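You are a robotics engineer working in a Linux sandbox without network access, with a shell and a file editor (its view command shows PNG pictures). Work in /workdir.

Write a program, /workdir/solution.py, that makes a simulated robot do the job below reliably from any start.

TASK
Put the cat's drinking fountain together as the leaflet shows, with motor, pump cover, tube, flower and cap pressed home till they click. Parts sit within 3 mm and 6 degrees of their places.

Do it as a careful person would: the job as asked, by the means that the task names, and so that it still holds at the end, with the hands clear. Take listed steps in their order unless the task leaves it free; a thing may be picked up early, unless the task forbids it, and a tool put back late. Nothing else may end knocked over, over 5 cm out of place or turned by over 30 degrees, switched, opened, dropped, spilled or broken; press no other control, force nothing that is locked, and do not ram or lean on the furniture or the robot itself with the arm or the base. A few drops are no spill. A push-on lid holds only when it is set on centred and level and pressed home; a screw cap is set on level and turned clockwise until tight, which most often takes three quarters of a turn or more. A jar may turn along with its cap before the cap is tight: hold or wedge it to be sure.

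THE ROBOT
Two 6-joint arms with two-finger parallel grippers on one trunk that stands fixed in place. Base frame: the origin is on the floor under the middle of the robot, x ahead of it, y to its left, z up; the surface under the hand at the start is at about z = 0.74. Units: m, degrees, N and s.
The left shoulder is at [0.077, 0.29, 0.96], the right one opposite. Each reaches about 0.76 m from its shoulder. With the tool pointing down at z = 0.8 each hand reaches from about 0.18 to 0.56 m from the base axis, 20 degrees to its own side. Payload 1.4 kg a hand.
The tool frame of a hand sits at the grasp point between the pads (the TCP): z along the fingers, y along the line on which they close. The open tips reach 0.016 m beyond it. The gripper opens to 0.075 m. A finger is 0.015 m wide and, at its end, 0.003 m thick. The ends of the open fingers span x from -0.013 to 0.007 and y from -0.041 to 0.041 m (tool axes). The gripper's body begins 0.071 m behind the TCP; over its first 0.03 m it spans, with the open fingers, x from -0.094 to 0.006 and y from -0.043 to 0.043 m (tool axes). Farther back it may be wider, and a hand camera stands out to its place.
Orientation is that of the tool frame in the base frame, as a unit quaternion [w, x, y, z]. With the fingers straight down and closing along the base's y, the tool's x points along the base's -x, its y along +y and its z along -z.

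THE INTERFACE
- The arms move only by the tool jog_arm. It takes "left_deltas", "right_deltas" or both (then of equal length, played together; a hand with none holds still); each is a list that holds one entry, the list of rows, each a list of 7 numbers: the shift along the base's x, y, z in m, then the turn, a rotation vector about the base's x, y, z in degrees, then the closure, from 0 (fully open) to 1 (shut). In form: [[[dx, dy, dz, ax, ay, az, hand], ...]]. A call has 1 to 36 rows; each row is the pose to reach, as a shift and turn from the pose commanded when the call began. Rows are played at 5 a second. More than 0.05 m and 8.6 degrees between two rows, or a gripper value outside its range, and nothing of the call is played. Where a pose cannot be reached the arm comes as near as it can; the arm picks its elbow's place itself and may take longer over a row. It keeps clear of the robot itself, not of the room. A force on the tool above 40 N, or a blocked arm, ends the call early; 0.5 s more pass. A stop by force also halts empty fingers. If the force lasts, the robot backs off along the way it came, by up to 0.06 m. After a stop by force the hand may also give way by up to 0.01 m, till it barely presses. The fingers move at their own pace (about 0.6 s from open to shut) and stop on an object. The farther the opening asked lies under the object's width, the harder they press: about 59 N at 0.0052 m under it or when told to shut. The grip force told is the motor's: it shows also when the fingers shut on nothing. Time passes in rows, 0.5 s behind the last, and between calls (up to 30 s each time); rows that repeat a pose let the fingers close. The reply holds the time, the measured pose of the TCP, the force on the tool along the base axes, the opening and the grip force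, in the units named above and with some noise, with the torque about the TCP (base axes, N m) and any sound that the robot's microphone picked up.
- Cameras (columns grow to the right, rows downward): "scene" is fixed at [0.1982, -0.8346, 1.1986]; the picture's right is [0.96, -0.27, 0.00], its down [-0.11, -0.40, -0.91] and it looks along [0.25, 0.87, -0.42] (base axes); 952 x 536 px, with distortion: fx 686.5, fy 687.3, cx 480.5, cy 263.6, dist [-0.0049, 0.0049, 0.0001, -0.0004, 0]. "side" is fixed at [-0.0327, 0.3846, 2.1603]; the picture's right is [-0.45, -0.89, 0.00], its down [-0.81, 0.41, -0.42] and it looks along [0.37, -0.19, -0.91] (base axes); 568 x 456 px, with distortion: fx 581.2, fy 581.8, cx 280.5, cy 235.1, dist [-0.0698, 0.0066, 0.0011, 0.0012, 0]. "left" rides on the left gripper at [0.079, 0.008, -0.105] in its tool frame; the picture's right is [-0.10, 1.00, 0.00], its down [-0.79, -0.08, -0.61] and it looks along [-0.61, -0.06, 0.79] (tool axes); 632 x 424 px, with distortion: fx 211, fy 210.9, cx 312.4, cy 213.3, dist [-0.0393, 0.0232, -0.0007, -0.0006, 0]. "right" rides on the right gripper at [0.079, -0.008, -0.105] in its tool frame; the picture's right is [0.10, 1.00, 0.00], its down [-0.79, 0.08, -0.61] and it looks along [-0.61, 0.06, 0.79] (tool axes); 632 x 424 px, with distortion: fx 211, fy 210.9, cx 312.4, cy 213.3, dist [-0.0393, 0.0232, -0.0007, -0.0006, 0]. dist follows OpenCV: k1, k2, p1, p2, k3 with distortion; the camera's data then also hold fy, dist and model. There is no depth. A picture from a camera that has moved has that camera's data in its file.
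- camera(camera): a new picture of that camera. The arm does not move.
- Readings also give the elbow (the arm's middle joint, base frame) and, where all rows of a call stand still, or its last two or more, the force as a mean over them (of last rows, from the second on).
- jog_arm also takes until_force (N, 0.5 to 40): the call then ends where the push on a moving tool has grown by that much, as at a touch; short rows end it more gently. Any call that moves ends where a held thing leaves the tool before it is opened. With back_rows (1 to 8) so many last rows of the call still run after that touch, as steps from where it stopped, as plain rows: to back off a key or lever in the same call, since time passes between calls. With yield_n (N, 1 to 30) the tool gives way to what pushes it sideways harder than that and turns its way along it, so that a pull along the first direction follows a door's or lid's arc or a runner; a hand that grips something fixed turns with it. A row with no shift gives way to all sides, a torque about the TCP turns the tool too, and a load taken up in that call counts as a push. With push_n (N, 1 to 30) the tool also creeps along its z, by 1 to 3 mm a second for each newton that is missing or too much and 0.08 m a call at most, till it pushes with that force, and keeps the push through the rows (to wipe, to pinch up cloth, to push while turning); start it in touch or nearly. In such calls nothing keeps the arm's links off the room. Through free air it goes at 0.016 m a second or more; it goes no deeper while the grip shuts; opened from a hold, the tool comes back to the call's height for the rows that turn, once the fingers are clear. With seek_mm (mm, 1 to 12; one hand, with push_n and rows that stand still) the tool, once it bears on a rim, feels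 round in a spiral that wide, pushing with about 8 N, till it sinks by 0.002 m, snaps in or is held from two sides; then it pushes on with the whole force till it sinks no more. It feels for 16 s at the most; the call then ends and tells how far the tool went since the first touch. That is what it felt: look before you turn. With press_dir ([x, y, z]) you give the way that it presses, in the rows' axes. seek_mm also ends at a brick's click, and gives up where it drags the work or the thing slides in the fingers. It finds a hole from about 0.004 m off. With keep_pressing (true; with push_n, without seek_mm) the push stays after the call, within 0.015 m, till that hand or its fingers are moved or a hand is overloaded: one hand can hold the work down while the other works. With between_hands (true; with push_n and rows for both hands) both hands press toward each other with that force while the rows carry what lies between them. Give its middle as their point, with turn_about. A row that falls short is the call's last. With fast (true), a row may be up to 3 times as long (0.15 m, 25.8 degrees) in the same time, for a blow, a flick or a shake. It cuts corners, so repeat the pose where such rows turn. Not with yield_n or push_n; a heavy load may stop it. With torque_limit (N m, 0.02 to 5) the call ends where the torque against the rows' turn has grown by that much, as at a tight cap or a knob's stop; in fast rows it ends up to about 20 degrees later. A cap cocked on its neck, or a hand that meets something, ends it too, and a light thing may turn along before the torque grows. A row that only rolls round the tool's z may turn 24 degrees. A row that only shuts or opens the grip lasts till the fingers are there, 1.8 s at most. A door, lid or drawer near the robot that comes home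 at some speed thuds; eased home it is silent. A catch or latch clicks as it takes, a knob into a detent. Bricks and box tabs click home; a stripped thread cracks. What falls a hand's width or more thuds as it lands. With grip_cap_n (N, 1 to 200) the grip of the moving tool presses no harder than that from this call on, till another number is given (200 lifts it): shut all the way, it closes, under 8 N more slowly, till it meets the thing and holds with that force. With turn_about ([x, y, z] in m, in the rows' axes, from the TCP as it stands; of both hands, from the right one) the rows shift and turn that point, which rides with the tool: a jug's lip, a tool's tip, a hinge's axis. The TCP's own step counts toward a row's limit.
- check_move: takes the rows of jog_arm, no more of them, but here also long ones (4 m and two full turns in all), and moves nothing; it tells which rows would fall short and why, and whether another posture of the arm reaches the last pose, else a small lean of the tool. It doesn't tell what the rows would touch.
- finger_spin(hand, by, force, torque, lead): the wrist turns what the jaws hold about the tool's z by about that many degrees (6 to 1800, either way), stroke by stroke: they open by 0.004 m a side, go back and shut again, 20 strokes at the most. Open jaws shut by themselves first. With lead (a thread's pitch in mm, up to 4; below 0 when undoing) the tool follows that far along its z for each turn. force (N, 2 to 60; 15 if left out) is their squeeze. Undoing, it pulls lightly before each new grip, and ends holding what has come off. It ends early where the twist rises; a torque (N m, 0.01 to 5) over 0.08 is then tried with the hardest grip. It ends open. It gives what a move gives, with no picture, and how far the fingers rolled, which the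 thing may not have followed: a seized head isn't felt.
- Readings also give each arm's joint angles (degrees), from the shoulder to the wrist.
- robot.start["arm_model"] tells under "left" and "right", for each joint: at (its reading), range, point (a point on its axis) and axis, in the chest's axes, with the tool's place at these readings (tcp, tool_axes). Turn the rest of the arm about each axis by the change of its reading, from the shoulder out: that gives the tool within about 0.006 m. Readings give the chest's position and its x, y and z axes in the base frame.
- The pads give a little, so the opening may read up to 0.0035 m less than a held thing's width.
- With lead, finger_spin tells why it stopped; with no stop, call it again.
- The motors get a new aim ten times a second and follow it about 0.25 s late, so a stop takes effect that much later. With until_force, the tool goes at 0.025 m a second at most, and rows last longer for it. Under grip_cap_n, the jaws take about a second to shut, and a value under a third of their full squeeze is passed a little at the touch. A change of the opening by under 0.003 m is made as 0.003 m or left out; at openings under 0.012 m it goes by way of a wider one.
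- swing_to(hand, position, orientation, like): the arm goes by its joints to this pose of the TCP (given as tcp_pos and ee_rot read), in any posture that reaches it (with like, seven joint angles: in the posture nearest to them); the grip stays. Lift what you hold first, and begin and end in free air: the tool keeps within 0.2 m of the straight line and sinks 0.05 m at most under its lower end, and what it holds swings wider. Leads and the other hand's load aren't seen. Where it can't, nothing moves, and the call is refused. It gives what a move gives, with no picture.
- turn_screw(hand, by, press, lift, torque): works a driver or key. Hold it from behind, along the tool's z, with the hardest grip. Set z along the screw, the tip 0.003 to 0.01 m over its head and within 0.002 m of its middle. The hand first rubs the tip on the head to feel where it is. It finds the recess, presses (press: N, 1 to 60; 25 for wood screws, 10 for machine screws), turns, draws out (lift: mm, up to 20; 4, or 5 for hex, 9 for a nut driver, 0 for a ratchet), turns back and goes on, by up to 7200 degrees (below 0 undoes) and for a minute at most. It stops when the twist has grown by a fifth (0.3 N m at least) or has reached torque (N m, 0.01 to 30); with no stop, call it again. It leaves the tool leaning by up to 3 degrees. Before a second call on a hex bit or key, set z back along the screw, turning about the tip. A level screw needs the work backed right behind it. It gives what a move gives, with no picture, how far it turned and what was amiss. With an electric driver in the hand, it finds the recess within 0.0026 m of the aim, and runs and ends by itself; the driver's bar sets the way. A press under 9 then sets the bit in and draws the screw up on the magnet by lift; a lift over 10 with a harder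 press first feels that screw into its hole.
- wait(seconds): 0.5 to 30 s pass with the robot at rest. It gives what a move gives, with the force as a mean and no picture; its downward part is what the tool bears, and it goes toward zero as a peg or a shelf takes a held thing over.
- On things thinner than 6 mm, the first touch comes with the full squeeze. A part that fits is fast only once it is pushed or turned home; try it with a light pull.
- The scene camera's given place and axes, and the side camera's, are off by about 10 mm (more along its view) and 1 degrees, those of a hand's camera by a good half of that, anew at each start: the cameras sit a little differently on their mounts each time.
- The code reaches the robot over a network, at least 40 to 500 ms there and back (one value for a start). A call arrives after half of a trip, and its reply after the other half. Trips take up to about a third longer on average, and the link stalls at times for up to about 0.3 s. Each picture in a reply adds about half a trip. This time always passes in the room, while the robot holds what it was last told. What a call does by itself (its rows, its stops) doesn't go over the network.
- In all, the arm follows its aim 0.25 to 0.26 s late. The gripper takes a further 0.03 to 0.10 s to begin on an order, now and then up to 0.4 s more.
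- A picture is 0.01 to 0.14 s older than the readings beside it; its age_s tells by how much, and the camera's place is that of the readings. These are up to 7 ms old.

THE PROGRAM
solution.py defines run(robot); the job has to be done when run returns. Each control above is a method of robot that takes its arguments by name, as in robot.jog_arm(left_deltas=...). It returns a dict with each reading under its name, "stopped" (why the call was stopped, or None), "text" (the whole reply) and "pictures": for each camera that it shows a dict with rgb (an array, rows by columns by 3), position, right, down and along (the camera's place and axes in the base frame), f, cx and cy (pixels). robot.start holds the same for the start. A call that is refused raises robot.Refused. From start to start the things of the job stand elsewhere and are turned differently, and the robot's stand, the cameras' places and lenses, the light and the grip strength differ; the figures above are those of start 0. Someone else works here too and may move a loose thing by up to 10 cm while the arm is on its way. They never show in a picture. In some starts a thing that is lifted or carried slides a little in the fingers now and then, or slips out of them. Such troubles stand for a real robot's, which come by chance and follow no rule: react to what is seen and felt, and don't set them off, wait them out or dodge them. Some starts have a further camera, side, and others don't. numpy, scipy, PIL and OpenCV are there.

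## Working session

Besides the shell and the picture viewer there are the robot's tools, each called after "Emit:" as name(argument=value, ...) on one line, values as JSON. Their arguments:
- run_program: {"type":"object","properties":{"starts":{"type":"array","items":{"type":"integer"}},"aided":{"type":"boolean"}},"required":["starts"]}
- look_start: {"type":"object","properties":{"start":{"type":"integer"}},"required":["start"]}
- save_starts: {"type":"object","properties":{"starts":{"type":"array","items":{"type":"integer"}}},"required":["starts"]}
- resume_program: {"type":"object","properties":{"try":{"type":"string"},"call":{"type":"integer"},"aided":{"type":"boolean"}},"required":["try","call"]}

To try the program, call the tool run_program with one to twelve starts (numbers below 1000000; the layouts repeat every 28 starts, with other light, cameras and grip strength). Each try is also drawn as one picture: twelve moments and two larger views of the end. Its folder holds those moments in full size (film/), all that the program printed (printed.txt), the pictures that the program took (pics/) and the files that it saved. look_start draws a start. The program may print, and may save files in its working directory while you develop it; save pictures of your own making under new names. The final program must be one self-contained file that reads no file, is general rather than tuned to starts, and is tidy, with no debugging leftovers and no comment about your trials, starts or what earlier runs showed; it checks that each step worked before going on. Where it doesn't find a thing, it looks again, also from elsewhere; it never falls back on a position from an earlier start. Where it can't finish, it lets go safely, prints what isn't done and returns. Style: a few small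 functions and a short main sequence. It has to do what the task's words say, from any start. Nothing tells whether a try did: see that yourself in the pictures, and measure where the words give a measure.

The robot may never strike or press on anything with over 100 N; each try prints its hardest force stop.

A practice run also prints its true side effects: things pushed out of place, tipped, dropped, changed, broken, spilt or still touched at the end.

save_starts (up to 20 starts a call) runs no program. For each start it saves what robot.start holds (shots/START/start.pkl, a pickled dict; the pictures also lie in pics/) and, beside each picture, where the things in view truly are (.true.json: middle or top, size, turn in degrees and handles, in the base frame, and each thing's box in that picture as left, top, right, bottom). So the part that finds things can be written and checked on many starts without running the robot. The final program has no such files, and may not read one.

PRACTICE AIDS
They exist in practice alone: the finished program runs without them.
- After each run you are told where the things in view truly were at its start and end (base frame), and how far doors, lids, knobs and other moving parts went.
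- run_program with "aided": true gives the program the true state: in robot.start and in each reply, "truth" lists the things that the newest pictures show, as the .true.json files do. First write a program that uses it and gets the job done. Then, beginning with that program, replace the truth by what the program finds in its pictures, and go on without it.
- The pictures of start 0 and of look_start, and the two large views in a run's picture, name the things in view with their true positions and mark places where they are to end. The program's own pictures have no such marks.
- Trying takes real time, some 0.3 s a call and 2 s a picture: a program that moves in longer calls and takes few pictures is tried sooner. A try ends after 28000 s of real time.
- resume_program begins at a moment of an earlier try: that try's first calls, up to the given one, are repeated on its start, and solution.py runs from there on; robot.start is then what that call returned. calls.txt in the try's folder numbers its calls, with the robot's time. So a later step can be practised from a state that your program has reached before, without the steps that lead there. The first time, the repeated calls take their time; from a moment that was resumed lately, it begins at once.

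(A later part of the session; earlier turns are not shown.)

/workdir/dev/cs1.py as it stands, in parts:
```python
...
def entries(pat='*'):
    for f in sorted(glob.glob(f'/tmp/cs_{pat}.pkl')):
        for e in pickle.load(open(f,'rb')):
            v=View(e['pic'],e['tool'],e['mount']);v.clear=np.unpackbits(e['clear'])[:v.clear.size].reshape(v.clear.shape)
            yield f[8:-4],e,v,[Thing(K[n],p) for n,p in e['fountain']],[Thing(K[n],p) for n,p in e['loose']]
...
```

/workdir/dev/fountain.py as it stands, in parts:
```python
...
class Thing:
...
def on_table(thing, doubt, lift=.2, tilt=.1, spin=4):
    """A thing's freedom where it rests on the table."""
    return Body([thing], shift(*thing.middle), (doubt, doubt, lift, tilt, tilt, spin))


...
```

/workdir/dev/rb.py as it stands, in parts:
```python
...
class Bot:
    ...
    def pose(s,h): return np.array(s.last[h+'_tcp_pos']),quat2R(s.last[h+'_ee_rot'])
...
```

```bash
cd /workdir; cp -r src src_bak9; cat src/h_world.py; cat src/c_view.py
```

```text
# ---------------------------------------------------------------- what is known of the workplace

def overall(matches):
    count = sum(match.count for match in matches.values())
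    return Match(count, sum(match.count * match.share for match in matches.values()) / max(count, 1))


class Workplace:
    """The arms, the table and the parts on it, kept up to date with each picture."""

    def __init__(self, robot):
        self.arms = [Arm(robot, 'left'), Arm(robot, 'right')]
        self.fountain = []          # the basin, then the parts that sit in it
        self.loose = []
        self.lost = []              # things that are not where they were
        self.seen = []              # the things that the last picture showed where they are taken to be
        self.site = np.zeros(3)     # where the basin was last found to stand well
        self.full_presses = 0       # how often the newest part that clicks was pressed with the full force
        self.table = height_map([]) > 0
        self.room = height_map([])

    @property
    def things(self):
        return self.fountain + self.loose

    @property
    def basin(self):
        return self.fountain[0]

    @property
    def clicks_due(self):
        return sum(thing.kind.clicks for thing in self.fountain) - sum(arm.clicks for arm in self.arms)

    @property
    def wants_pressing(self):
        return self.clicks_due > 0 and self.full_presses < 3

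    def other(self, arm):
        return self.arms[arm is self.arms[0]]

    def nearest(self, point):
        return min(self.arms, key=lambda arm: arm.distance(point))

    def ground(self, without=None):
        return Ground([thing for thing in self.things + self.lost if thing is not without], self.room)

    def look(self, arm, pushed=False):
        view = arm.view()
        if arm.held:
            if arm.width < arm.held.kind.width - 6:
                raise Trouble(f'the {arm.held.kind.name} has slipped')
            self.match_held(view, pushed)
        if arm.held and self.other(arm).post == 'watching':
            view = self.watch(arm, view)
        else:
            self.match(view)
        if arm.held:
            arm.held.pose = arm.tool @ arm.grip
        return view

    def match_held(self, view, pushed):
        """Finds how the held part lies in the fingers. It may swivel or slide there; its distance hardly shows."""
        arm, thing = view.arm, view.arm.held
        frame, closing = view.tool @ shift(z=PAD), view.tool[:3, 1]
        axis = unit(np.cross(np.cross(closing, (view.tool @ arm.grip)[:3, 2]), closing))
        frame[:3, :3] = np.c_[np.cross(closing, axis), closing, axis]

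        def fitted(swivel, slide=0, play=(1.4, .7, 2, 2)):
            thing.pose = frame @ turn('y', swivel) @ inv(frame) @ view.tool @ arm.grip
            body = Body([thing], frame, (max(slide, 1 if thing.kind.square else .04), .5, *play))
            count, share = fit(view, [body], self.things)[thing]
            return share * min(count / 20, 1) - .002 * abs(swivel) * slide, thing.pose

        share, pose = fitted(0)
        others = [fitted(swivel) for swivel in (-5, 5) if pushed or share < .55]
        if share < .55:
            others += [fitted(0, play=(4, 1, 8, 4))] + [fitted(swivel, 2.5) for swivel in range(-16, 17, 4)]
        thing.pose = max([(max(share + (.08 if pushed else .2), .6), pose)] + others, key=lambda entry: entry[0])[1]
        arm.grip = inv(view.tool) @ thing.pose

    def watch(self, arm, own_view):
        """Finds a held part from the other hand, for it hides the fountain from its own."""
        thing, view, lift = arm.held, self.other(arm).view(), 4
        view.blank_out(arm.tool, arm.width)
        self.match(view)
        if thing.kind is DISH and thing.pose[2, 3] < TABLE + DISH.home + 14:
            # How far the tube stands out of the dish's collar tells the dish's height.
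            tube = Thing(TUBE, shift(*thing.pose[:2, 3], TABLE + TUBE.home))
            if fit(own_view, [on_table(tube, .7, 4, 0, 0)], [tube, thing])[tube].share > .5:
                thing.pose, lift = raised(thing.pose, TABLE + TUBE.home - tube.pose[2, 3]), .1
        if fit(view, [on_table(thing, 4, lift, 1, 1.5)], self.things)[thing].share > .45 or lift < 1:
            arm.learn(arm.reading, thing.pose @ inv(arm.grip))
        return view

    def match(self, view):
        """Finds where the tool is among the things, and looks for those that are not in their places."""
        held = [arm.held for arm in self.arms]
        near = [[thing] for thing in self.loose if thing not in held and norm(thing.middle - view.eye) < 450]
        tool, poses, doubt = view.tool, [thing.pose for thing in self.things], view.arm.doubt(view.reading)
        doubt *= view.arm.post != 'watching'
        groups, missed, self.seen = [group for group in [self.fountain] + near if group], [], []
        while groups:
            bodies = [on_table(group[0], 2.5, spin=1.5)._replace(things=group) for group in groups]
            matches = fit(view, bodies, self.things, doubt)
            matches = [overall({thing: matches[thing] for thing in group}) for group in groups]
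            poor = [count > 0 and share < .45 for count, share in matches]
            if not any(poor):
                self.seen = [thing for group, match in zip(groups, matches) if match.count >= 12 for thing in group]
                view.arm.learn(view.reading, view.tool)
                break
            missed += [group for group, match, bad in zip(groups, matches, poor) if bad and match.count >= 20]
            groups = [group for group, bad in zip(groups, poor) if not bad]
            view.tool = tool
            for thing, pose in zip(self.things, poses):
                thing.pose = pose
        for group in missed:
            if self.follow(view, group):
                self.seen += group
            else:
                group[0].misses += 1
                if group[0].misses > 3:
                    self.lose(group[0])
        for thing in self.seen:
            thing.misses = 0

    def follow(self, view, group):
        """Looks for a thing that may have been moved: a large one by its outline, a small one by its colour."""
        thing, poses = group[0], [member.pose for member in group]
        if thing.kind.square:
            for doubt in (10, 44):
                match = overall(fit(view, [on_table(thing, doubt, spin=3)._replace(things=group)], self.things))
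                if match.count > 150 and match.share > .6:
                    return True
                for member, pose in zip(group, poses):
                    member.pose = pose
            return False
        found = [sighting for sighting in sightings(view, [thing.kind]) if sighting.quality > .45
                 and norm(sighting.thing.middle - thing.middle) < 130 and sighting.thing.tilt == thing.tilt]
        for best, *_ in choose(found, [thing.kind], taken=[other for other in self.things if other is not thing]):
            thing.pose = settled(best)
        return thing.pose is not poses[0]

    def lose(self, thing):
        """Takes it that a thing is not where it was."""
        thing.misses = 4
        self.loose = [other for other in self.loose if other is not thing]
        self.lost = [other for other in self.lost if other is not thing] + [thing]

    def missing(self):
        kinds = [BASIN] + STEPS
        for thing in self.things:
            kinds.remove(thing.kind)
        return kinds

    def complete(self):
        return not self.missing() and self.basin.misses < 4

    def bears(self, thing):
        """Whether a thing would be on the table where it is taken to be."""
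        return self.table[cells_of(apply(thing.pose, skin_points(thing.kind, 10)))].mean() > .75

    def take_in(self, found, least=.1, doubtful=False):
        """Adds the missing things that the sightings show."""
        for best, *_ in choose(found, self.missing(), taken=self.things, least=least):
            thing = Thing(best.thing.kind, settled(best), doubtful=doubtful and best.thing.kind.tumbles)
            (self.fountain if thing.kind is BASIN else self.loose).append(thing)

# ---------------------------------------------------------------- pictures

# The two edges of a finger that its camera sees against the room (tool axes, y from the pad).
FINGER_OUTER = np.array([(5.6, 2.4, 15.8), (5.7, 5.4, -.3), (5.8, 7.4, -11.6), (5.9, 12.9, -25.1),
                         (5.9, 18.7, -38.8), (5.9, 22.3, -47.7)])
FINGER_INNER = np.array([(6, .3, 16), (-5, 0, 15.7), (-13.2, .1, 7.1), (-18.5, .1, .8), (-31.3, 1, -13),
                         (-41.1, 1.6, -24)])
FINGER_ROOT = np.array([(7, 0, -68), (7, 23, -53), (7, 23, -68), (-94, 0, -68), (-94, 8, -68)])
PALM = np.array([(x, y, z) for x in (8, -90) for y in (-50, 50) for z in (-64, -110)])
TONES = np.float32([(1 / 3, .82, .47), (1 / 3, 0, -.94), (1 / 3, -.82, .47)])     # to brightness and two hues


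def both_fingers(points, opening):
    points = points + [0, opening / 2, 0]
    return [points, points * [1, -1, 1]]


@dataclass(eq=False)
class Fingers:
    pose: np.ndarray
    opening: float

    def edges(self, eye):
        pieces = []
        for line, outward in ((FINGER_OUTER, 1), (FINGER_INNER, -1)):
            for points, sign in zip(both_fingers(line, self.opening), (outward, -outward)):
                along = np.diff(points, axis=0)
                pieces += [(points[:-1] + share * along, unit(along), 0 * along + [0, sign, 0], 0 * along + LIGHTER)
                           for share in (.1, .3, .5, .7, .9)]
        return map(np.concatenate, zip(*pieces))


def sample(image, pixels, how=cv2.INTER_LINEAR):
    """An image's values at pixels (an array of rows of them)."""
    pixels = np.clip(pixels, -9, 9999).astype(np.float32)
    if not pixels.size:
        return np.zeros(pixels.shape[:2] + image.shape[2:], image.dtype)
    return cv2.remap(image, pixels, None, how, borderMode=cv2.BORDER_REPLICATE)


def contrast(before, after, side):
    """How strong the edges between two samples are; nothing where they change the wrong way."""
    change = after - before
    return np.sqrt(np.einsum('...i,...i', change, change)) * (np.einsum('...i,...i', change, np.float32(side)) >= 0)


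def outline_mask(shape, pixel_sets):
    mask = np.zeros(shape[:2], np.uint8)
    for pixels in pixel_sets:
        cv2.fillConvexPoly(mask, cv2.convexHull(np.round(np.clip(pixels, -9999, 9999)).astype(np.int32)), 1)
    return mask


class View:
    """A hand camera's picture, with the best guess of where the tool truly was."""

    def __init__(self, picture, tool, mount):
        self.tool, self.mount = tool, mount
        self.focal = np.array([picture['f'], picture.get('fy', picture['f'])])
        self.centre = np.array([picture['cx'], picture['cy']])
        self.lens = np.array(picture.get('dist', [0] * 5), float)
        self.rgb = np.asarray(picture['rgb'], np.float32)
        self.smooth = cv2.GaussianBlur(self.rgb @ TONES / self.rgb.mean(), (0, 0), .6)
        self.clear = np.pad(np.ones(np.subtract(self.rgb.shape[:2], 6), np.uint8), 3)

    def blank_out(self, tool, opening):
        """Leaves out the part of the picture that a gripper covers."""
        covers = both_fingers(np.r_[FINGER_OUTER, FINGER_INNER, FINGER_ROOT], opening) + [PALM]
        mask = outline_mask(self.rgb.shape, [self.project(apply(tool, points)) for points in covers])
        self.clear[cv2.dilate(mask, np.ones((5, 5), np.uint8)) > 0] = 0

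    @property
    def eye(self):
        return apply(self.tool, self.mount[:3, 3])

    def project(self, points):
        points = apply(inv(self.tool @ self.mount), points)
        depth = np.maximum(points[..., 2], .3 * np.hypot(points[..., 0], points[..., 1]) + 1e-6)
        x, y = points[..., 0] / depth, points[..., 1] / depth
        k1, k2, p1, p2, k3 = self.lens
        r = x * x + y * y
        stretch = 1 + r * (k1 + r * (k2 + r * k3))
        bent = [x * stretch + 2 * p1 * x * y + p2 * (r + 2 * x * x),
                y * stretch + 2 * p2 * x * y + p1 * (r + 2 * y * y)]
        return np.stack(bent, -1) * self.focal + self.centre

    def shows(self, points):
        return sample(self.clear, self.project(points)[None], cv2.INTER_NEAREST)[0] > 0

    def find_edges(self, pixels, normals, side, reach):
        """How far along their normals the picture's edges lie from the pixels, and how sure each is."""
        steps = np.arange(-reach - 1, reach + 1.1, .5)
        lines = pixels[:, None] + normals[:, None] * steps[:, None]
        beside = (normals[:, ::-1] * [1, -1])[:, None]
        profile = sum(sample(self.smooth, lines + k * beside, cv2.INTER_CUBIC) for k in (-1, 0, 1)) / 3
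        strength = contrast(profile[:, :-2], profile[:, 2:], side[:, None])
        low, middle, high, steps = strength[:, :-2], strength[:, 1:-1], strength[:, 2:], steps[2:-2]
        score = (middle >= np.maximum(low, high)) * np.minimum(middle, .15) * np.exp(-(steps / reach) ** 2)
        best = np.arange(len(pixels)), score.argmax(1)
        low, middle, high = low[best], middle[best], high[best]
        offset = steps[best[1]] + np.clip(.25 * (low - high) / np.minimum(low - 2 * middle + high, -1e-9), -.25, .25)
        return offset, np.clip((middle - .012) / .05, 0, 1) * (score[best] > 0)


# ---------------------------------------------------------------- fitting outlines to a picture

# Things that move as one: the frame of their freedom, and how far they may be off in it (mm, degrees).
Body = namedtuple('Body', 'things frame doubt')
Edges = namedtuple('Edges', 'points normals side weight')
Match = namedtuple('Match', 'count share')


def visible_edges(view, thing, scene):
    points, along, outward, side = thing.edges(apply(inv(thing.pose), view.eye))
    keep = view.shows(apply(thing.pose, points))
    keep[keep] = ~hidden(apply(thing.pose, points[keep]), view.eye, scene, thing)
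    at, ahead, outside = view.project(apply(thing.pose, np.array([points, points + .1 * along, points + .1 * outward])))
    normals = unit(ahead - at)[:, ::-1] * [1, -1]
    normals *= np.where(((outside - at) * normals).sum(1) < 0, -1, 1)[:, None]
    return Edges(points[keep], normals[keep], side[keep], np.minimum(6 * norm(ahead - at, axis=1), 1.5)[keep])


def gather(edges, things):
    """The edges of several things as one set, in the base frame."""
    placed = [edges[thing]._replace(points=apply(thing.pose, edges[thing].points)) for thing in things]
    return Edges(*map(np.concatenate, zip(*placed)))


def best_shift(view, edges, frame, doubt):
    """The shift in a frame, within two and a half times the doubt, that lays the edges best on the picture's."""
    points, normals, side, _ = (values[::len(edges.points) // 160 + 1] for values in edges)
    if len(points) < 8 or max(doubt) < 1.5:
        return np.zeros(3)
    spacing = max(1.2 if min(doubt) < 1.5 else 2.0, max(doubt) / 16)
    counts = [int(2.5 * value / spacing) * (value >= 1.5) for value in doubt]
    shifts = spacing * np.stack(np.meshgrid(*[np.arange(-n, n + 1) for n in counts]), -1).reshape(-1, 3)
    pixels = view.project(points + (shifts @ frame[:3, :3].T)[:, None])
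    across, along = (np.minimum(contrast(*(sample(view.smooth, pixels + k * way) for k in (-1.5, 1.5)), sign), .3)
                     for way, sign in ((normals, side), (normals[:, ::-1] * [1, -1], EITHER)))
    score = (across - .7 * along).mean(1) - .001 * ((shifts / np.maximum(doubt, 1.5)) ** 2).sum(1)
    return shifts[score.argmax()]


def fit(view, bodies, scene, tool_doubt=(0,) * 6, search=True):
    """Moves the bodies and the view's tool till the outlines lie on the picture's edges.

    Tells for each thing how many of its edge points should show, and which share of them does.
    """
    things = list(dict.fromkeys(thing for body in bodies for thing in body.things))
    bodies = [Body(things, view.tool, tool_doubt)] + bodies
    doubt = np.maximum([body.doubt for body in bodies], 1e-3)
    moved = np.zeros(doubt.shape)

    def move(index, step):
        moved[index] += step
        frame = bodies[index].frame
        motion = frame @ twist(step) @ inv(frame)
        if index == 0:
            view.tool = inv(motion) @ view.tool
        else:
            for thing in bodies[index].things:
                thing.pose = motion @ thing.pose

    edges = {thing: visible_edges(view, thing, scene) for thing in things}
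    if search:
        for index, body in enumerate(bodies):
            move(index, np.r_[best_shift(view, gather(edges, body.things), body.frame, doubt[index, :3]), 0, 0, 0])
        edges = {thing: visible_edges(view, thing, scene) for thing in things}
    owner = np.repeat(np.arange(len(things)), [len(edges[thing].side) for thing in things])
    if len(owner) == 0:
        return dict.fromkeys(things, Match(0, 0))
    members = [np.isin(owner, [things.index(thing) for thing in body.things])[:, None] for body in bodies]
    for reach in (4, 3, 2, 1.5, 1.5):
        points, normals, side, worth = gather(edges, things)
        pixels = view.project(points)
        offset, sure = view.find_edges(pixels, normals, side, reach)
        slope = ((view.project(points + .01 * np.eye(3)[:, None]) - pixels) * normals).sum(-1).T / .01
        effect = np.hstack([member * np.c_[slope @ body.frame[:3, :3],
                                           np.radians(np.cross(points - body.frame[:3, 3], slope) @ body.frame[:3, :3])]
                            for member, body in zip(members, bodies)])
        steps, firmness = np.zeros(doubt.size), doubt.ravel() ** -2
        for _ in range(3):
            weight = worth * sure / (1 + ((offset - effect @ steps) * 3 / reach) ** 2)
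            steps = np.linalg.solve(effect.T * weight @ effect + np.diag(firmness),
                                    effect.T @ (weight * offset) - firmness * moved.ravel())
        for index, step in enumerate(steps.reshape(-1, 6)):
            move(index, step)
    met = sure * (abs(offset) < .8)
    return {thing: Match((owner == k).sum(), met[owner == k].sum() / max(1, (owner == k).sum()))
            for k, thing in enumerate(things)}


def true_mount(picture, tool, opening):
    """Where a camera sits on its gripper, from where it shows the fingers."""
    camera, axes = shift(*1000 * np.array(picture['position'])), [picture[key] for key in ('right', 'down', 'along')]
    camera[:3, :3] = Rotation.from_matrix(np.transpose(axes)).as_matrix()
    view, fingers = View(picture, tool, inv(tool) @ camera), Fingers(tool, opening)
    match = fit(view, [Body([fingers], camera, (7, 7, 14, .5, .5, .5))], [])[fingers]
    return inv(fingers.pose) @ camera, match.share
```

```bash
cd /workdir/dev; cat wrap.py stub.py; timeout 560 env PYTHONPATH=.:$PYTHONPATH python cs1.py 2>&1 | tail -70
```

```text
# development wrapper: logs every call for offline replay, and prints errors against the truth
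import os,sys,pickle,time,zlib,traceback,functools
os.environ.setdefault('OMP_NUM_THREADS','1');os.environ.setdefault('OPENBLAS_NUM_THREADS','1')
import numpy as np,cv2
cv2.setNumThreads(1)
np.set_printoptions(precision=1,suppress=True,linewidth=200)
NAMES={'fountain basin':'basin','pump motor':'motor','pump rotor':'rotor','pump cover':'pump cover','pump sleeve':'sleeve','riser tube':'tube','mineral cartridge':'cartridge','level float':'float','filter holder':'filter holder','carbon filter':'filter','drinking dish':'dish','flower spout':'flower','bubbler cap':'cap'}
class End(BaseException): pass
def read(path):
    with open(path,'rb') as f:
        while True:
            try: yield pickle.load(f)
            except EOFError: return
class Proxy:
    def __init__(s,robot,replay=None,upto=None,out='log.pkl'):
        s.r=robot;s.n=0;s.upto=upto;s.old=read(replay) if replay else None
        s.f=open(out,'wb') if out else None;s.truth=[];s.Refused=robot.Refused if robot else RuntimeError
        s.start=next(s.old)[2] if replay else robot.start;s.rec('start',{},s.start)
    def rec(s,name,kw,o):
        if s.f: pickle.dump((name,kw,o),s.f);s.f.flush()
        s.o=o
        if o.get('truth'): s.truth=o['truth']
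    def __getattr__(s,name):
        def call(**kw):
            s.n+=1
            if s.old and (s.upto is None or s.n<=s.upto):
                e=next(s.old,None)
                if e is None or e[0]!=name: raise End('replay ends at %d: %s'%(s.n,e and e[0]))
                o=e[2]
            elif s.r is None: raise End('upto')
            else: o=getattr(s.r,name)(**kw)
            s.rec(name,kw,o);return o
        return call
def instrument(F,P,out):
    def say(*a): print('#%d'%P.n,*a,file=out,flush=True)
    def true(t):
        c=[u for u in P.truth if NAMES.get(u['name'])==t.kind.name]
        return min(c,key=lambda u:np.linalg.norm(1000*np.array(u['centre'])-t.middle)) if c else None
    def terr(t):
        u=true(t);return 1000*np.array(u['centre'])-t.middle if u else np.full(3,np.nan)
    S={}
    def heldinfo(arm):
        w=S.get('w');t=arm.held
        if not(t and w and w.fountain):return ''
        u,b=true(t),true(w.basin)
        if not(u and b):return ''
        est=F.Thing(t.kind,arm.tool@arm.grip)
        d=(1000*(np.array(u['centre'])-b['centre'])-(est.middle-w.basin.middle))
        return 'relerr %s foot %.1f/%.0f tilt %.1f/%d'%(d,est.pose[2,3]-740,1000*u['foot_top_z'][0]-740,np.degrees(np.arccos(min(1,est.pose[2,2]))),u['tilt'])
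    mv=F.Arm.move
    def move(arm,*a,**k):
        try: return mv(arm,*a,**k)
        finally:
            ex=[l[:150] for l in arm.reply['text'].split('\n') if not l.startswith(('left_','right_','chest','time_s','stops so','left joints','right joints'))]
            say('   jog',arm.hand[0],sys._getframe(2 if sys._getframe(1).f_code.co_name in('nudge','rise','bear') else 1).f_code.co_name,arm.tool[:3,3],'lag',arm.lag,'F %.1f w %.1f'%(arm.push,arm.width),heldinfo(arm),*ex)
    F.Arm.move=move
    ft=F.fit;fits=[]
    def fit(view,bodies,*a,**k):
        before=[b.things[0].pose for b in bodies];r=ft(view,bodies,*a,**k)
        who=sys._getframe(1).f_code.co_name
        if who=='match':S['shares']={b.things[0]:F.overall({t:r[t] for t in b.things}) for b in bodies}
        if who=='fitted' and sys._getframe(1).f_locals['swivel']==0 and sys._getframe(1).f_locals['play'][0]<2 and not sys._getframe(1).f_locals['slide']:view.arm.held_share=r[bodies[0].things[0]].share
        if who=='check_seat':
            t=bodies[0].things[0];S['check']=(t,r[t],F.norm(np.cross(t.middle-F.Thing(t.kind,before[0]).middle,F.unit(t.middle-view.eye))),F.step_between(before[0],t.pose))
        return r
    F.fit=fit
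    mt=F.Workplace.match
    def match(w,view):
        S['w']=w;S['view']=view;t0=view.tool;mt(w,view);a=view.arm
        say('  look',a.hand[0],'corr',F.step_between(t0,view.tool),'held %.2f'%getattr(a,'held_share',0) if a.held else '',heldinfo(a),' '.join('%s %d/%.0f'%(t.kind.name[-6:][:4],c,100*s) for t,(c,s) in S.get('shares',{}).items() if c>0 and (s<.7 or t.kind is F.BASIN)))
    F.Workplace.match=match
    wa=F.Workplace.watch
    def watch(w,arm,own):
        v=wa(w,arm,own);say('  watch',heldinfo(arm));return v
    F.Workplace.watch=watch
    lo=F.Workplace.lose
    def lose(w,t):
        say('LOSE',t.kind.name,t.middle,'true off',terr(t));lo(w,t)
    F.Workplace.lose=lose
    fo=F.Workplace.follow
    def follow(w,view,group,*a):
        p=group[0].middle;r=fo(w,view,group,*a);say('  follow',group[0].kind.name,p,'->',group[0].middle,r,'true off',terr(group[0]));return r
    F.Workplace.follow=follow
    def traced(name,after=None):
        fn=getattr(F,name,None)
        if fn is None:return
        def short(a):
            if isinstance(a,F.Thing):return '%s%s'%(a.kind.name,a.middle)
            if isinstance(a,F.Kind):return a.name
            if isinstance(a,F.Arm):return a.hand
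            if isinstance(a,np.ndarray):return str(a) if a.size<7 else str(a.reshape(-1,4,4)[0,:3,3]) if a.shape[-2:]==(4,4) else ''
            return '' if hasattr(a,'fountain') else str(a)[:60]
        def g(*a,**k):
            say(name.upper(),*map(short,a))
            try:r=fn(*a,**k)
            except F.Trouble as e:
                if not hasattr(e,'said'):e.said=1;say('TROUBLE',type(e).__name__,e)
                raise
            if after:after(r,*a)
            return r
        setattr(F,name,g)
    def aft_survey(r,w,*a):say(' map',len(w.things),[k.name for k in w.missing()],' '.join('%s%s'%(t.kind.name[-6:],terr(t)[:2].round()) for t in w.things),[a.error for a in w.arms])
    def aft_move(m,w,t,*a):
        if m:
            T=t.pose@m.grasp;say(' plan',m.arm.hand,'lean %.0f r %.0f'%(F.angle_of(-m.grasp[2,0],-m.grasp[2,2]),np.linalg.norm((T[:3,3]-m.arm.base)[:2])),'joints',m.arm.joints_for(T).round(),'to',m.place[:3,3],m.is_seat)
        else: say(' no plan')
    def aft_insert(r,w,*a):
        t,*c=S['check'];u=true(t);say(' seated' if t in w.fountain else ' ASTRAY',t.kind.name,'off',terr(t)-terr(w.basin),u and (u['foot_top_z'],u['tilt'],u['yaw']),true(w.basin) and true(w.basin)['yaw'],'check %d/%.2f %.1f'%(*c[0],c[1]),c[2],'due',w.clicks_due)
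    traced('survey',aft_survey);traced('next_move',aft_move);traced('insert');traced('check_seat',aft_insert)
    traced('examine',lambda r,w,t:say(' examined',t.kind.name,t.tilt,'true',true(t) and true(t)['tilt'],terr(t)));traced('search')
    for n in('touch_down','pick','put_down','slide_basin','enter','sink','press','come_to_watch','release','let_go','drag','press_on','rescue','check_seated','fetch','clear'):traced(n)
    return S
def main(robot,replay=None,upto=None,job=None):
    import fountain as F
    __import__('shutil').copy('/workdir/dev/fountain.py','used.txt');P=Proxy(robot,replay,upto);out=open('trace.txt','w');instrument(F,P,out);t=time.time()
    try: job(F,P) if job else F.run(P)
    except Exception: traceback.print_exc(file=out);print(traceback.format_exc().split('\n')[-2])
    out.flush();print('calls',P.n,'real %.0f cpu %.0f'%(time.time()-t,time.process_time()))
import sys
sys.path.insert(0,'/workdir/dev')
import wrap
def run(robot): wrap.main(robot)
038_start131 607 check True 107/0.68 aside 0.2 tilt 4.7 dist 171 [-0.3 -0.5 -1. ] true 0.811 0
038_start136 638 check False 40/0.55 aside 2.0 tilt 1.5 dist 207 [-0.1 -1.2  1.6] true 0.811 0
038_start137 661 check False 51/0.45 aside 1.2 tilt 0.2 dist 232 [ 1.   0.3 -0.6] true 0.811 0
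038_start137 661 check False 34/0.44 aside 2.4 tilt 1.5 dist 194 [-2.3 -0.3  0.6] true 0.811 0
039_start142 691 check True 111/0.64 aside 0.5 tilt 4.0 dist 160 [ 0.7  1.2 -0.9] true 0.81 0
039_start148 615 check True 105/0.57 aside 0.6 tilt 4.0 dist 156 [ 0.1  0.8 -0.1] true 0.811 0
039_start150 910 check False 67/0.49 aside 1.4 tilt 2.4 dist 215 [-0.  -0.4  1.4] true 0.813 8
039_start150 910 check False 135/0.18 aside 2.9 tilt 1.8 dist 149 [ 0.3 -1.9  2.1] true 0.816 0
039_start150 928 come_ False 71/0.54 aside 1.2 tilt 1.7 dist 393 [ 0.4 -0.5  1. ] true 0.813 8
039_start150 928 come_ False 108/0.24 aside 4.7 tilt 0.4 dist 323 [ 1.6  3.5 -2.7] true 0.816 0
039_start150 929 come_ False 71/0.55 aside 1.1 tilt 1.7 dist 393 [ 0.4 -0.5  1. ] true 0.813 8
039_start150 929 come_ False 108/0.26 aside 4.6 tilt 0.5 dist 323 [ 1.7  3.4 -2.6] true 0.816 0
258 228
```

```bash
cd /workdir/dev; cat pic.py; timeout 100 env PYTHONPATH=.:$PYTHONPATH python pic.py 039_start150 910 928; ./q 039_start150 805 830 170; grep -n "def on_table" -A12 ../src/*.py
```

```text
# pic.py RUN call call ... : the pictures of these calls, side by side
import sys,numpy as np,cv2,wrap
want=list(map(int,sys.argv[2:]));ims=[]
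for n,(name,kw,o) in enumerate(wrap.read('/workdir/runs/%s/log.pkl'%sys.argv[1])):
    if n in want and name=='camera':
        im=np.ascontiguousarray(o['pictures'][kw['camera']]['rgb'][...,::-1]);cv2.putText(im,str(n),(5,20),0,.7,(0,255,255),2);ims.append(im)
    if n>max(want):break
ims+=[0*ims[0]]*(len(ims)%2)
cv2.imwrite('/workdir/v/a.png',np.vstack([np.hstack(ims[i:i+2]) for i in range(0,len(ims),2)]))
#805 l steer [545. 80.3 829.9] L[-0.5 0.2 3.9] F -0.4 w 40.7 e[1.1 -1.9 0.3] f68.5/68 t0.7/1
#806 @l [0.1 0. 0.3 -0.1 0.1 0.] h0.64 e[0.8 -2. 0.1] f68.7/68 t0.7/1 basi 977/72
#807 l steer [547.3 80.3 832.1] L[-1.7 -0.2 4.] F -0.8 w 40.7 e[0.6 -2.9 0.1] f70.7/70 t0.4/1
#808 l steer [545.4 79.2 832.4] L[-0.9 0.5 3.9] F -0.8 w 40.7 e[0.4 -1.8 -0.1] f70.9/70 t0.5/0
#809 l steer [546.2 80. 832.9] L[-1. 0.5 3.3] F -0.5 w 40.7 e[0.6 -2.6 0.4] f71.4/71 t0.5/0
#810 @l [-0.4 -0. -0.1 0. 0.1 -0.1] h0.67 e[1.2 -1.9 0.5] f71.2/71 t0.6/0 basi 993/71 cap 30/67
#811 l steer [546.1 81.1 832.3] L[-0.8 0.1 3.3] F -0.5 w 40.7 e[1. -3. 0.] f70.7/70 t0.6/1
#812 @l [-0.3 -0.5 0.2 0. 0. -0.] h0.71 e[1.6 -1.8 -0.1] f70.9/70 t0.6/1 basi 998/70 cap 15/69
#813 l steer [546.5 81.3 832.2] L[-0.7 0.3 3.3] F -0.5 w 40.7 e[1. -2.5 0.] f70.7/70 t0.3/1
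#814 @l [-0. -0. -0.3 -0.1 0.1 0.] h0.68 e[1. -2.4 0.4] f70.4/70 t0.4/1 basi 997/71
#814 SINK left 62 6
#815 l sink [547.1 81. 830.5] L[-1.4 0.6 0.5] F 0.4 w 40.7 e[1.2 -2.1 0.8] f69.0/69 t0.2/1
#816 l sink [547.2 80.9 827.3] L[-1.5 0.7 0.1] F 2.2 w 40.7 e[1.1 -2. 1.] f65.8/66 t0.2/1
#817 l sink [546.6 81.2 824.3] L[-0.9 0.4 0.7] F 3.9 w 40.7 e[1.8 -1.3 1.] f62.8/63 t0.3/1
#818 l sink [546.1 80.8 823.4] L[-6. 4.4 -2.7] F 5.0 w 40.7 e[2.3 -0.9 1.9] f61.9/63 t0.5/1
#819 l sink [546. 81.2 823.] L[-7.1 4.7 -5.2] F 8.5 w 40.7 e[2.3 -1.3 2.3] f61.5/63 t0.2/1
#820 l unload [546.3 80.9 823.8] L[-3.9 2.7 -0.9] F 4.8 w 40.7 e[2.1 -1. 1.5] f62.3/63 t0.3/1
#821 l unload [552.7 77.3 829.] L[0. 0. 0.] F 1.8 w 40.7 e[-8.6 0.8 0.1] f67.6/67 t1.5/2 stopped in row 3 (left hand): the force on the tool passed its limit at 62 N (the
#821 TROUBLE Trouble the left arm was stopped
#821 LET_GO left
#822 l let_go [552.4 77.3 828.9] L[0.3 0. 0.1] F -0.2 w 40.7 e[-9.3 0.8 0.2] f67.5/67 t1.4/2
#823 l travel [449. 532.4 814.4] L[3.2 0.9 2.7] F -0.6 w 40.7 e[-8.4 -4.4 0.4] f52.4/51 t0.8/3
#824 @l [-0. 0. 0. 0. 0. -0.] h0.68 e[-8.4 -4.4 0.4] f52.4/51 t0.8/3 
#825 l steer [452.3 534.1 784.7] L[-0.3 -0.9 -2.8] F 0.7 w 40.7 e[-8.8 -4.3 0.9] f22.8/23 t0.2/2
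#825 SINK left -5 4
#826 l sink [452.9 533.7 776.8] L[-0.9 -0.5 -1.9] F 1.0 w 40.7 e[-8.4 -3.9 0.9] f14.9/15 t0.2/2
#827 l sink [452.7 534.6 770.3] L[-0.8 -1.4 -2.4] F 0.8 w 40.7 e[-8.3 -4.8 0.4] f8.4/8 t0.2/2
#828 l sink [453.6 533.9 764.6] L[-1.7 -0.7 -3.4] F 0.7 w 40.7 e[-8.2 -4.1 1.1] f2.7/2 t0.2/2
#829 l sink [454.1 535.5 761.2] L[-2.2 -2.3 -3.9] F 3.0 w 40.7 e[-7.8 -5.7 1.4] f-0.6/0 t0.5/2
#830 l sink [457. 536.7 760.6] L[-5.1 -3.5 -5.8] F 6.2 w 40.7 e[-7.8 -5. 2.] f-1.2/0 t1.1/1
../src/d_find.py:93:def on_table(thing, doubt, lift=.2, tilt=.1, spin=4):
../src/d_find.py-94-    """A thing's freedom where it rests on the table."""
../src/d_find.py-95-    return Body([thing], shift(*thing.middle), (doubt, doubt, lift, tilt, tilt, spin))
../src/d_find.py-96-
../src/d_find.py-97-
../src/d_find.py-98-def sightings(view, kinds):
../src/d_find.py-99-    """All places where the picture may show these parts as they are laid out, each fitted and rated."""
../src/d_find.py-100-    image, found = shades(view), []
../src/d_find.py-101-    wood = bare_wood(view, image)
../src/d_find.py-102-    for kind in dict.fromkeys(kinds):
../src/d_find.py-103-        for pose, score in candidates(view, image, wood, kind):
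../src/d_find.py-104-            middle, lying = Thing(kind, pose).middle, kind is TUBE
../src/d_find.py-105-            for angle in (0, 180) if lying else kind.turns:
```

View /workdir/v/a.png

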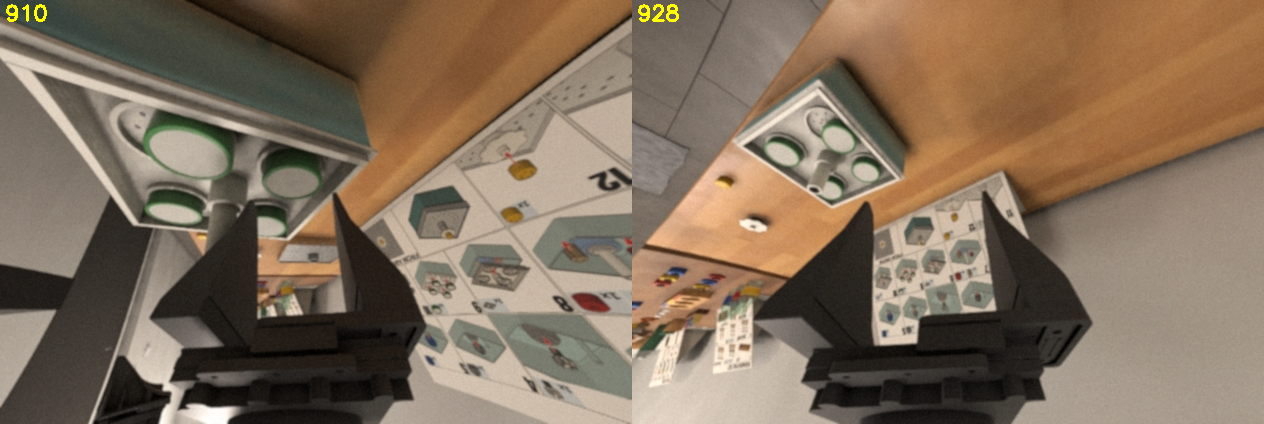

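```bash
cd /workdir/dev; cat > cs2.py <<'E'
from cs1 import *
for run,e,v,Ft,L in entries('039_start150'):
    if e['n'] not in(910,928):continue
    b=[u for u in e['truth'] if 'basin' in u['name']][0];off=1000*np.array(b['centre'])-Ft[0].middle
    for t in Ft:
        if t.kind is not FILTER:continue
        s=Thing(t.kind,t.pose)
        u=min([u for u in e['truth'] if 'carbon' in u['name']],key=lambda u:norm(1000*np.array(u['centre'])-off-s.middle))
        print(e['n'],'true off',1000*np.array(u['centre'])-off-s.middle,u['tilt'])
        for d in((2,2,3,1),(4,2,6,1),(10,3,5,1),(10,1,5,1),(10,1.4,8,1)):
            t.pose=s.pose
            m=fit(v,[on_table(t,*d)],Ft+L)[t]
            print('    ',d,'%d/%.2f'%m,t.middle-s.middle,'tilt %.1f'%np.degrees(np.arccos(min(1,t.pose[2,2]))))
        t.pose=s.pose
E
timeout 300 env PYTHONPATH=.:$PYTHONPATH python cs2.py; grep -h "ASTRAY" ../runs/03[2-9]*/trace.txt | cut -c1-200
```

```text
910 true off [ 0.2 -1.2  0.2] 0
     (2, 2, 3, 1) 108/0.71 [-0.8 -0.3 -0.4] tilt 1.0
     (4, 2, 6, 1) 108/0.69 [-1.  -0.6 -0.6] tilt 0.9
     (10, 3, 5, 1) 105/0.69 [-1.4 -1.5 -0.9] tilt 0.8
     (10, 1, 5, 1) 111/0.69 [-1.  -0.5 -0.4] tilt 0.9
     (10, 1.4, 8, 1) 111/0.73 [-1.2 -0.9 -0.7] tilt 0.9
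910 true off [ 2.1 -2.5  2.7] 8
     (2, 2, 3, 1) 67/0.51 [-0.  -0.4  1.4] tilt 2.4
     (4, 2, 6, 1) 67/0.54 [ 0.  -1.6  1.2] tilt 5.0
     (10, 3, 5, 1) 67/0.54 [ 0.3 -2.5  0.9] tilt 4.4
     (10, 1, 5, 1) 66/0.56 [ 0.5 -2.3  0.6] tilt 4.4
     (10, 1.4, 8, 1) 66/0.56 [ 0.5 -2.3  0.7] tilt 5.8
910 true off [18.5  7.7  5.1] 0
     (2, 2, 3, 1) 135/0.18 [ 0.3 -1.9  2.1] tilt 1.8
     (4, 2, 6, 1) 107/0.63 [13.   1.5 -2. ] tilt 2.6
     (10, 3, 5, 1) 121/0.89 [17.2  8.9  4.2] tilt 0.4
     (10, 1, 5, 1) 120/0.52 [16.6  7.7  1.9] tilt 2.9
     (10, 1.4, 8, 1) 120/0.89 [16.9  8.4  3.8] tilt 0.2
910 true off [ 1.4 -1.6  0.6] 0
     (2, 2, 3, 1) 111/0.59 [-0.2 -0.5 -1.3] tilt 3.7
     (4, 2, 6, 1) 111/0.59 [-0.3 -0.6 -1.4] tilt 4.2
     (10, 3, 5, 1) 103/0.58 [-0.  -0.1 -1. ] tilt 3.4
     (10, 1, 5, 1) 115/0.70 [ 0.4 -0.2 -0.2] tilt 0.5
     (10, 1.4, 8, 1) 115/0.67 [ 0.5 -0.3 -0.3] tilt 0.4
928 true off [ 0.  -1.   0.2] 0
     (2, 2, 3, 1) 111/0.58 [-0.7  0.3 -0.1] tilt 1.0
     (4, 2, 6, 1) 107/0.59 [-0.9  0.7  0. ] tilt 1.8
     (10, 3, 5, 1) 103/0.52 [-1.   1.2  0.3] tilt 2.0
     (10, 1, 5, 1) 112/0.58 [-0.8  0.8  0.1] tilt 1.9
     (10, 1.4, 8, 1) 112/0.57 [-0.8  1.   0.2] tilt 2.3
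928 true off [ 1.9 -2.7  2.7] 8
     (2, 2, 3, 1) 71/0.54 [ 0.4 -0.5  1. ] tilt 1.7
     (4, 2, 6, 1) 71/0.55 [ 0.7 -1.4  0.6] tilt 3.4
     (10, 3, 5, 1) 71/0.55 [ 0.8 -1.7  0.5] tilt 3.0
     (10, 1, 5, 1) 73/0.53 [ 0.8 -2.2  0.2] tilt 3.3
     (10, 1.4, 8, 1) 73/0.52 [ 0.2 -2.3  0.2] tilt 4.5
928 true off [18.7  7.8  5.1] 0
     (2, 2, 3, 1) 108/0.24 [ 1.6  3.5 -2.7] tilt 0.4
     (4, 2, 6, 1) 124/0.29 [12.3  4.9 -0.9] tilt 5.0
     (10, 3, 5, 1) 111/0.50 [17.9  5.1 -0.5] tilt 2.5
     (10, 1, 5, 1) 122/0.60 [18.2  5.9  0.8] tilt 2.3
     (10, 1.4, 8, 1) 122/0.60 [18.2  6.2  1.1] tilt 3.0
928 true off [ 1.5 -1.8  0.6] 0
     (2, 2, 3, 1) 117/0.59 [-0.5  0.2 -0.6] tilt 1.3
     (4, 2, 6, 1) 117/0.61 [-0.7  0.5 -0.4] tilt 4.1
     (10, 3, 5, 1) 117/0.61 [-0.7  0.4 -0.5] tilt 3.4
     (10, 1, 5, 1) 117/0.63 [-0.8  0.8 -0.1] tilt 3.2
     (10, 1.4, 8, 1) 117/0.61 [-1.1  1.1 -0.1] tilt 5.6
```

```bash
cd /workdir; cat src/i_plan.py
```

```text
# ---------------------------------------------------------------- planning

HOP = 3.0       # the cost of setting a part down on the way and gripping it anew
TAKE, LEAVE = 16, 10    # how much wider than a part the fingers open to take it, and to leave it in its seat


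def grasp_at(height, lean):
    """The tool's pose in a part's frame when it has this lean and its fingertips are at this height."""
    tip = 5 * np.cos(np.radians(lean)) + 6 * abs(np.sin(np.radians(lean)))
    return shift(z=height + tip) @ pointing(0, lean) @ shift(z=-PAD)


def grasps_for(thing):
    """The tool's poses in a part's frame from which it can be taken. One that is upside down is taken from its foot."""
    kind = thing.kind
    leans = range(-120, 121, 5) if thing.lying else range(0 if kind.square else -50, 51, 5)
    if thing.upturned:
        return np.array([shift(z=kind.height) @ turn('x', 180) @ grasp_at(kind.under, lean) for lean in leans])
    return np.array([turn('z', spin) @ grasp_at(kind.grip, lean)
                     for lean in leans for spin in range(0, 90 if kind.square else 1, 15)])


def opening_for(kind, grasp):
    """How wide the fingers open round a part on the table. From its foot's side they pass its widest place."""
    return TAKE + (2 * kind.radius if grasp[2, 2] > .5 else kind.width)


def spins_for(kind):
    """The turns about its axis that leave a part as it is."""
    return turn('z', np.arange(0, 360, 90 if kind.square else 15))


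def strain(arm, tools, ground, opening, rise, seat=False, most=25):
    """How awkward the tool's poses are to come down to from rise mm higher; endless where they cannot be had."""
    cost = np.full(len(tools), np.inf)
    leeway = np.minimum(arm.leeway(tools), arm.leeway(raised(tools, rise)))
    fine = leeway > 0
    tools, hand = tools[fine], np.float32(hand_points(min(opening, WIDEST)))
    lean, wrist = angle_of(-tools[:, 2, 0], -tools[:, 2, 2]), arm.joints_for(tools)[:, 4:] - [90, 0]
    points, steep = apply(np.float32(tools), hand), (abs(lean - 10) > 32) & (not seat)
    cost[fine] = (ground.crowding(points) + steep * ground.closeness(points[:, hand[:, 2] < -45])
                  + ((lean - 8) / (14 if seat else 45)) ** 2 + ((wrist / [60, 140]) ** 2).sum(1)
                  + 2 * np.maximum(1 - leeway[fine] / 25, 0) ** 2)
    return np.where(cost < most, cost, np.inf)


def strain_at(arm, kind, places, grasps, ground, seat=False, most=25):
    """The same for each place, each grasp of a part there and each spin, if the fingers point down and close level."""
    holds = spins_for(kind) @ grasps[:, None]
    upward = np.einsum('pi,gsij->jpgs', places[:, 2, :3], holds[..., :3, 1:3])
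    slant = np.where(places[:, 2, 2] > .6, .15, .55)[:, None, None]
    place, grasp, spin = fine = np.nonzero((abs(upward[0]) < slant) & (upward[1] < -.5))
    opening, rise = (LEAVE, max(kind.mouth + 12, 85) - kind.home) if seat else (TAKE, 20)
    cost = np.full(upward.shape[1:], np.inf)
    tools = raised(places[place] @ holds[grasp, spin], kind.drop * seat)
    cost[fine] = strain(arm, tools, ground, kind.width + opening, rise, seat, most)
    return cost


def free_places(work, thing, ground, tilts, barred=False):
    """Poses in which a part can rest on the table with one of these tilts, clear of the edge and of all else."""
    kind, skin, found = thing.kind, skin_points(thing.kind, 10), []
    spots = GRID[::7, ::7].reshape(-1, 3) * [1, 1, 0]
    spots = spots[np.min([arm.distance(spots) for arm in work.arms], 0) < 580]
    for tilt in sorted(tilts):
        lying = 0 < tilt < 180
        free = cv2.erode(np.uint8(work.table), disc(36 if kind.tumbles and tilt > 45 else 16)) > 0
        free &= (ground.grown(12) == 0) & ~np.asarray(barred)
        open_spots = spots[free[cells_of(spots)]]
        for heading in range(0, 360, 30) if lying else range(0, 90 if kind.square else 1, 15):
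            places = shifted(np.tile(turn('z', heading) @ resting(kind, tilt), (len(open_spots), 1, 1)), open_spots)
            places = places[free[cells_of(apply(places, skin))].all(-1)]
            places = places[np.argsort(norm(places[:, :3, 3] - (work.basin.middle + thing.middle) / 2, axis=1))]
            found.append(places[:120:4] if lying else places[:100 if kind.square else 200])
    return np.concatenate(found)


def exposure(work, kind, places, ground):
    """A cost for each place on the table: the higher, the nearer a part is there to the edge or to other things."""
    room = FINE * ndimage.distance_transform_edt(work.table & (ground.grown(2) == 0))
    least = room[cells_of(apply(places, skin_points(kind, 10)))].min(-1)
    return np.interp(least, (12, 45), (1.5, 0))[:, None, None]


def free_seats(work, kind):
    """The seats for a part that are still empty, in the basin's frame."""
    seats = [shift(x, y, kind.home) for x, y in kind.seats]
    taken = [(inv(work.basin.pose) @ thing.pose)[:3, 3] for thing in work.fountain if thing.kind is kind]
    return np.array([seat for seat in seats if all(norm(seat[:3, 3] - spot) > 10 for spot in taken)])


def stations(work, thing, ground, barred):
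    """Poses on the table for a part that is to leave a barred area, or else to be turned nearer to upright.

    A hand low over the table turns by a right angle at most. So a part that is upside down is first laid
    on its side, and a part may be let go askew, to settle by itself.
    """
    if barred is not None:
        return free_places(work, thing, ground, {thing.tilt, 0}, barred)
    if thing.upturned:
        return raised(free_places(work, thing, ground, (76, 84) if thing.kind is FLOWER else (90, 102)), 8)
    return free_places(work, thing, ground, (0, thing.kind.steady))


Move = namedtuple('Move', 'arm grasp place is_seat')


def next_move(work, thing, barred=None):
    """The first move on the easiest way for a part to its seat or its next station.

    The way may lead over places on the table where the part is gripped anew or by the other hand.
    """
    kind, ground, grasps = thing.kind, work.ground(thing), grasps_for(thing)

    def costs(places, seat=False):
        return np.stack([strain_at(arm, kind, places, grasps, ground, seat) for arm in work.arms], 1)

    here, tools = costs(thing.pose[None])[0], thing.pose @ spins_for(kind) @ grasps[:, None]
    for arm, tool in thing.failed:
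        here[work.arms.index(arm)] += 4 * (np.einsum('gsij,ij->gs', tools[..., :3, :3], tool[:3, :3]) > 2.8)
    if to_seat := barred is None and (thing.tilt == 0 or kind is TUBE):
        goals = free_seats(work, kind)
        at_goals = costs(work.basin.pose @ goals, True).min(-1)
    else:
        goals = stations(work, thing, ground, barred)
        at_goals = costs(goals).min(-1) + exposure(work, kind, goals, ground) / 2
        at_goals += at_goals.min((1, 2), keepdims=True, initial=np.inf) + 2.5 * (goals[:, 2:3, 2:3] < .999)
    onward = direct = at_goals.min(0, initial=np.inf)
    if (here.min(-1) + direct).min() >= here.min() + direct.min() + HOP:
        stops = free_places(work, thing, ground, {thing.tilt, 0} if to_seat else {thing.tilt})
        at_stops = costs(stops).min(-1) + exposure(work, kind, stops, ground) / 2
        for _ in range(2):
            via = at_stops + (at_stops + onward).min((1, 2), keepdims=True, initial=np.inf) + HOP
            onward = np.minimum(direct, via.min(0, initial=np.inf))
    total = here + onward[..., None]
    if np.isinf(total.min()):
        return None
    hand, grasp, spin = np.unravel_index(total.argmin(), total.shape)
    arrives = direct[hand, grasp] <= onward[hand, grasp]
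    place = goals[at_goals[:, hand, grasp].argmin()] if arrives else stops[via[:, hand, grasp].argmin()]
    return Move(work.arms[hand], spins_for(kind)[spin] @ grasps[grasp], place, arrives and to_seat)


def spun_to_suit(work, arm, places, seat=False):
    """Which of the places suits the part as it lies in the fingers, and turned how."""
    kind = arm.held.kind
    cost = strain_at(arm, kind, places, inv(arm.grip)[None], work.ground(arm.held), seat, 120)[:, 0]
    if np.isinf(cost.min(initial=np.inf)):
        raise Trouble(f'the {kind.name} lies badly in the fingers')
    place, spin = np.unravel_index(cost.argmin(), cost.shape)
    return places[place] @ spins_for(kind)[spin]


def swept(thing, by, margin):
    """The part of the table that a thing passes over when it is shifted, with a margin."""
    points = apply(thing.pose, skin_points(thing.kind, 10))
    area = outline_mask(height_map([]).shape, [np.c_[cells_of(np.r_[points, points + by])[::-1]]])
    return cv2.dilate(area, disc(margin)) > 0


def in_the_way(work, area):
    return [thing for thing in work.loose if area[cells_of(apply(thing.pose, skin_points(thing.kind, 10)))].any()]


def ease_of(work, thing, places, ground, seat=False):
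    """How awkward it is, with the better arm, to grip a part in each of these places."""
    return np.min([strain_at(arm, thing.kind, places, grasps_for(thing), ground, seat) for arm in work.arms], (0, 2, 3))


def hindrance(work, basin):
    """How awkward a fountain about here makes it to take the farthest parts, and to get at the seats by its wall."""
    tube, sleeve, dish = (Thing(kind, raised(basin.pose, kind.home)) for kind in (TUBE, SLEEVE, DISH))
    begun = Ground([basin, tube, sleeve], work.room)
    grown = Ground([Thing(DISH, shifted(dish.pose, [15, aside, 0])) for aside in (-15, 15)] + [basin, tube], work.room)
    far = [thing for thing in work.loose if work.nearest(thing.middle).distance(thing.middle) > 530 and not thing.lying]
    seated = [Thing(kind, basin.pose @ shift(*kind.seats[0], kind.home)) for kind in (CARTRIDGE, FLOAT)]
    return (sum(min(ease_of(work, thing, thing.pose[None], grown)[0], 15) for thing in far)
            + sum(min(ease_of(work, thing, thing.pose[None], begun, True)[0], 60) for thing in seated))


def basin_shift(work):
    """The shift of the basin that brings it well within reach and disturbs the fewest parts."""
    def effort(by):
        left, right = (arm.distance(work.basin.middle + by) for arm in work.arms)
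        reach = (.12 * max(min(left, right) - 510, 0) + np.interp(left, (510, 545, 590), (0, 1.5, 7))
                 + np.interp(right, (530, 570, 610), (0, 1.5, 6)))
        if not by.any():
            return reach
        if not work.table[cells_of(apply(shifted(work.basin.pose, by), lattice([-88, 88], [-88, 88], [0])))].all():
            return np.inf
        aside = in_the_way(work, swept(work.basin, by, 14))
        return reach + 1.5 + norm(by) / 70 + sum(1 + 5 * thing.kind.square for thing in aside)

    shifts = lattice(np.arange(-150, 1, 10.0), np.arange(-120, 121, 20.0), [0])
    best, least = np.zeros(3), np.inf
    for cost, by in sorted(((effort(by), by) for by in shifts), key=lambda option: option[0]):
        if cost < least and (cost := cost + hindrance(work, Thing(BASIN, shifted(work.basin.pose, by)))) < least:
            best, least = by, cost
    return best


def wall_grasp(work, by):
    """The arm and the grasp of the basin's wall with which it is best shifted."""
    grasps = np.array([turn('z', wall) @ shift(along, side * 77.6) @ grasp_at(BASIN.grip, lean)
                       for wall in range(0, 360, 90) for side in (-1, 1) for along in range(-45, 46, 15)
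                       for lean in range(0, 41, 5)])
    tools, ground = work.basin.pose @ grasps, work.ground(work.basin)
    cost = np.array([strain(arm, tools, ground, 30, 35) + strain(arm, shifted(tools, by), ground, 30, 35)
                     for arm in work.arms])
    if np.isinf(cost.min()):
        raise Trouble('the basin is out of reach')
    hand, grasp = np.unravel_index(cost.argmin(), cost.shape)
    return work.arms[hand], grasps[grasp]


def dragging_way(work, thing, way):
    """The direction in which a far part is best drawn: the given one, or more aside where the fountain is near."""
    turns = np.arange(-75, 76, 25)
    ways, fountain = apply(turn('z', turns), way[None])[:, 0], swept(work.basin, 0, 20)
    places = shifted(np.tile(thing.pose, (len(ways), 1, 1)), 60 * ways)
    cost = ease_of(work, thing, places, Ground(work.fountain, work.room)).clip(max=25) + abs(turns) / 15
    return ways[np.argmin(cost + [(swept(thing, 100 * way, 0) & (fountain | ~work.table)).sum() / 5 for way in ways])]


def dragging_grasp(work, arm, thing):
    """The pose of the shut fingers, in a far part's frame, from which they come down on its top or behind its rim."""
    top = apply(thing.pose, skin_points(thing.kind, 10))[:, 2].max()
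    spot = shift(*thing.middle[:2], top + 6) @ turn('z', arm.heading(thing.middle))
    if thing.kind.square:
        spot = spot @ shift(-58 / abs((inv(thing.pose) @ spot)[:2, 0]).max())
    tools = np.array([spot @ pointing(0, lean) @ turn('z', roll) @ shift(z=-TIP)
                      for lean in range(20, 66, 5) for roll in (-90, 90)])
    cost = strain(arm, tools, work.ground(thing), 0, 20)
    if np.isinf(cost.min()):
        work.lose(thing)
        raise Trouble(f'the {thing.kind.name} is out of reach')
    return inv(thing.pose) @ tools[cost.argmin()]


def pressing_grasp(work, thing):
    """The arm, the tool's pose in a seated part's frame and the opening with which fingertips best press on it."""
    ground = work.ground(thing)
    for height, opening in thing.kind.faces:
        grasps = np.concatenate([spins_for(thing.kind) @ grasp_at(height + 2, lean) for lean in range(0, 46, 5)])
        cost = np.array([sum(strain(arm, thing.pose @ grasps, ground, opening + wider, 30, True) for wider in (0, 8))
                         for arm in work.arms])
        if np.isfinite(cost.min()):
            hand, grasp = np.unravel_index(cost.argmin(), cost.shape)
            return work.arms[hand], raised(grasps[grasp], 4), opening
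    raise Trouble(f'the {thing.kind.name} is out of reach')
```

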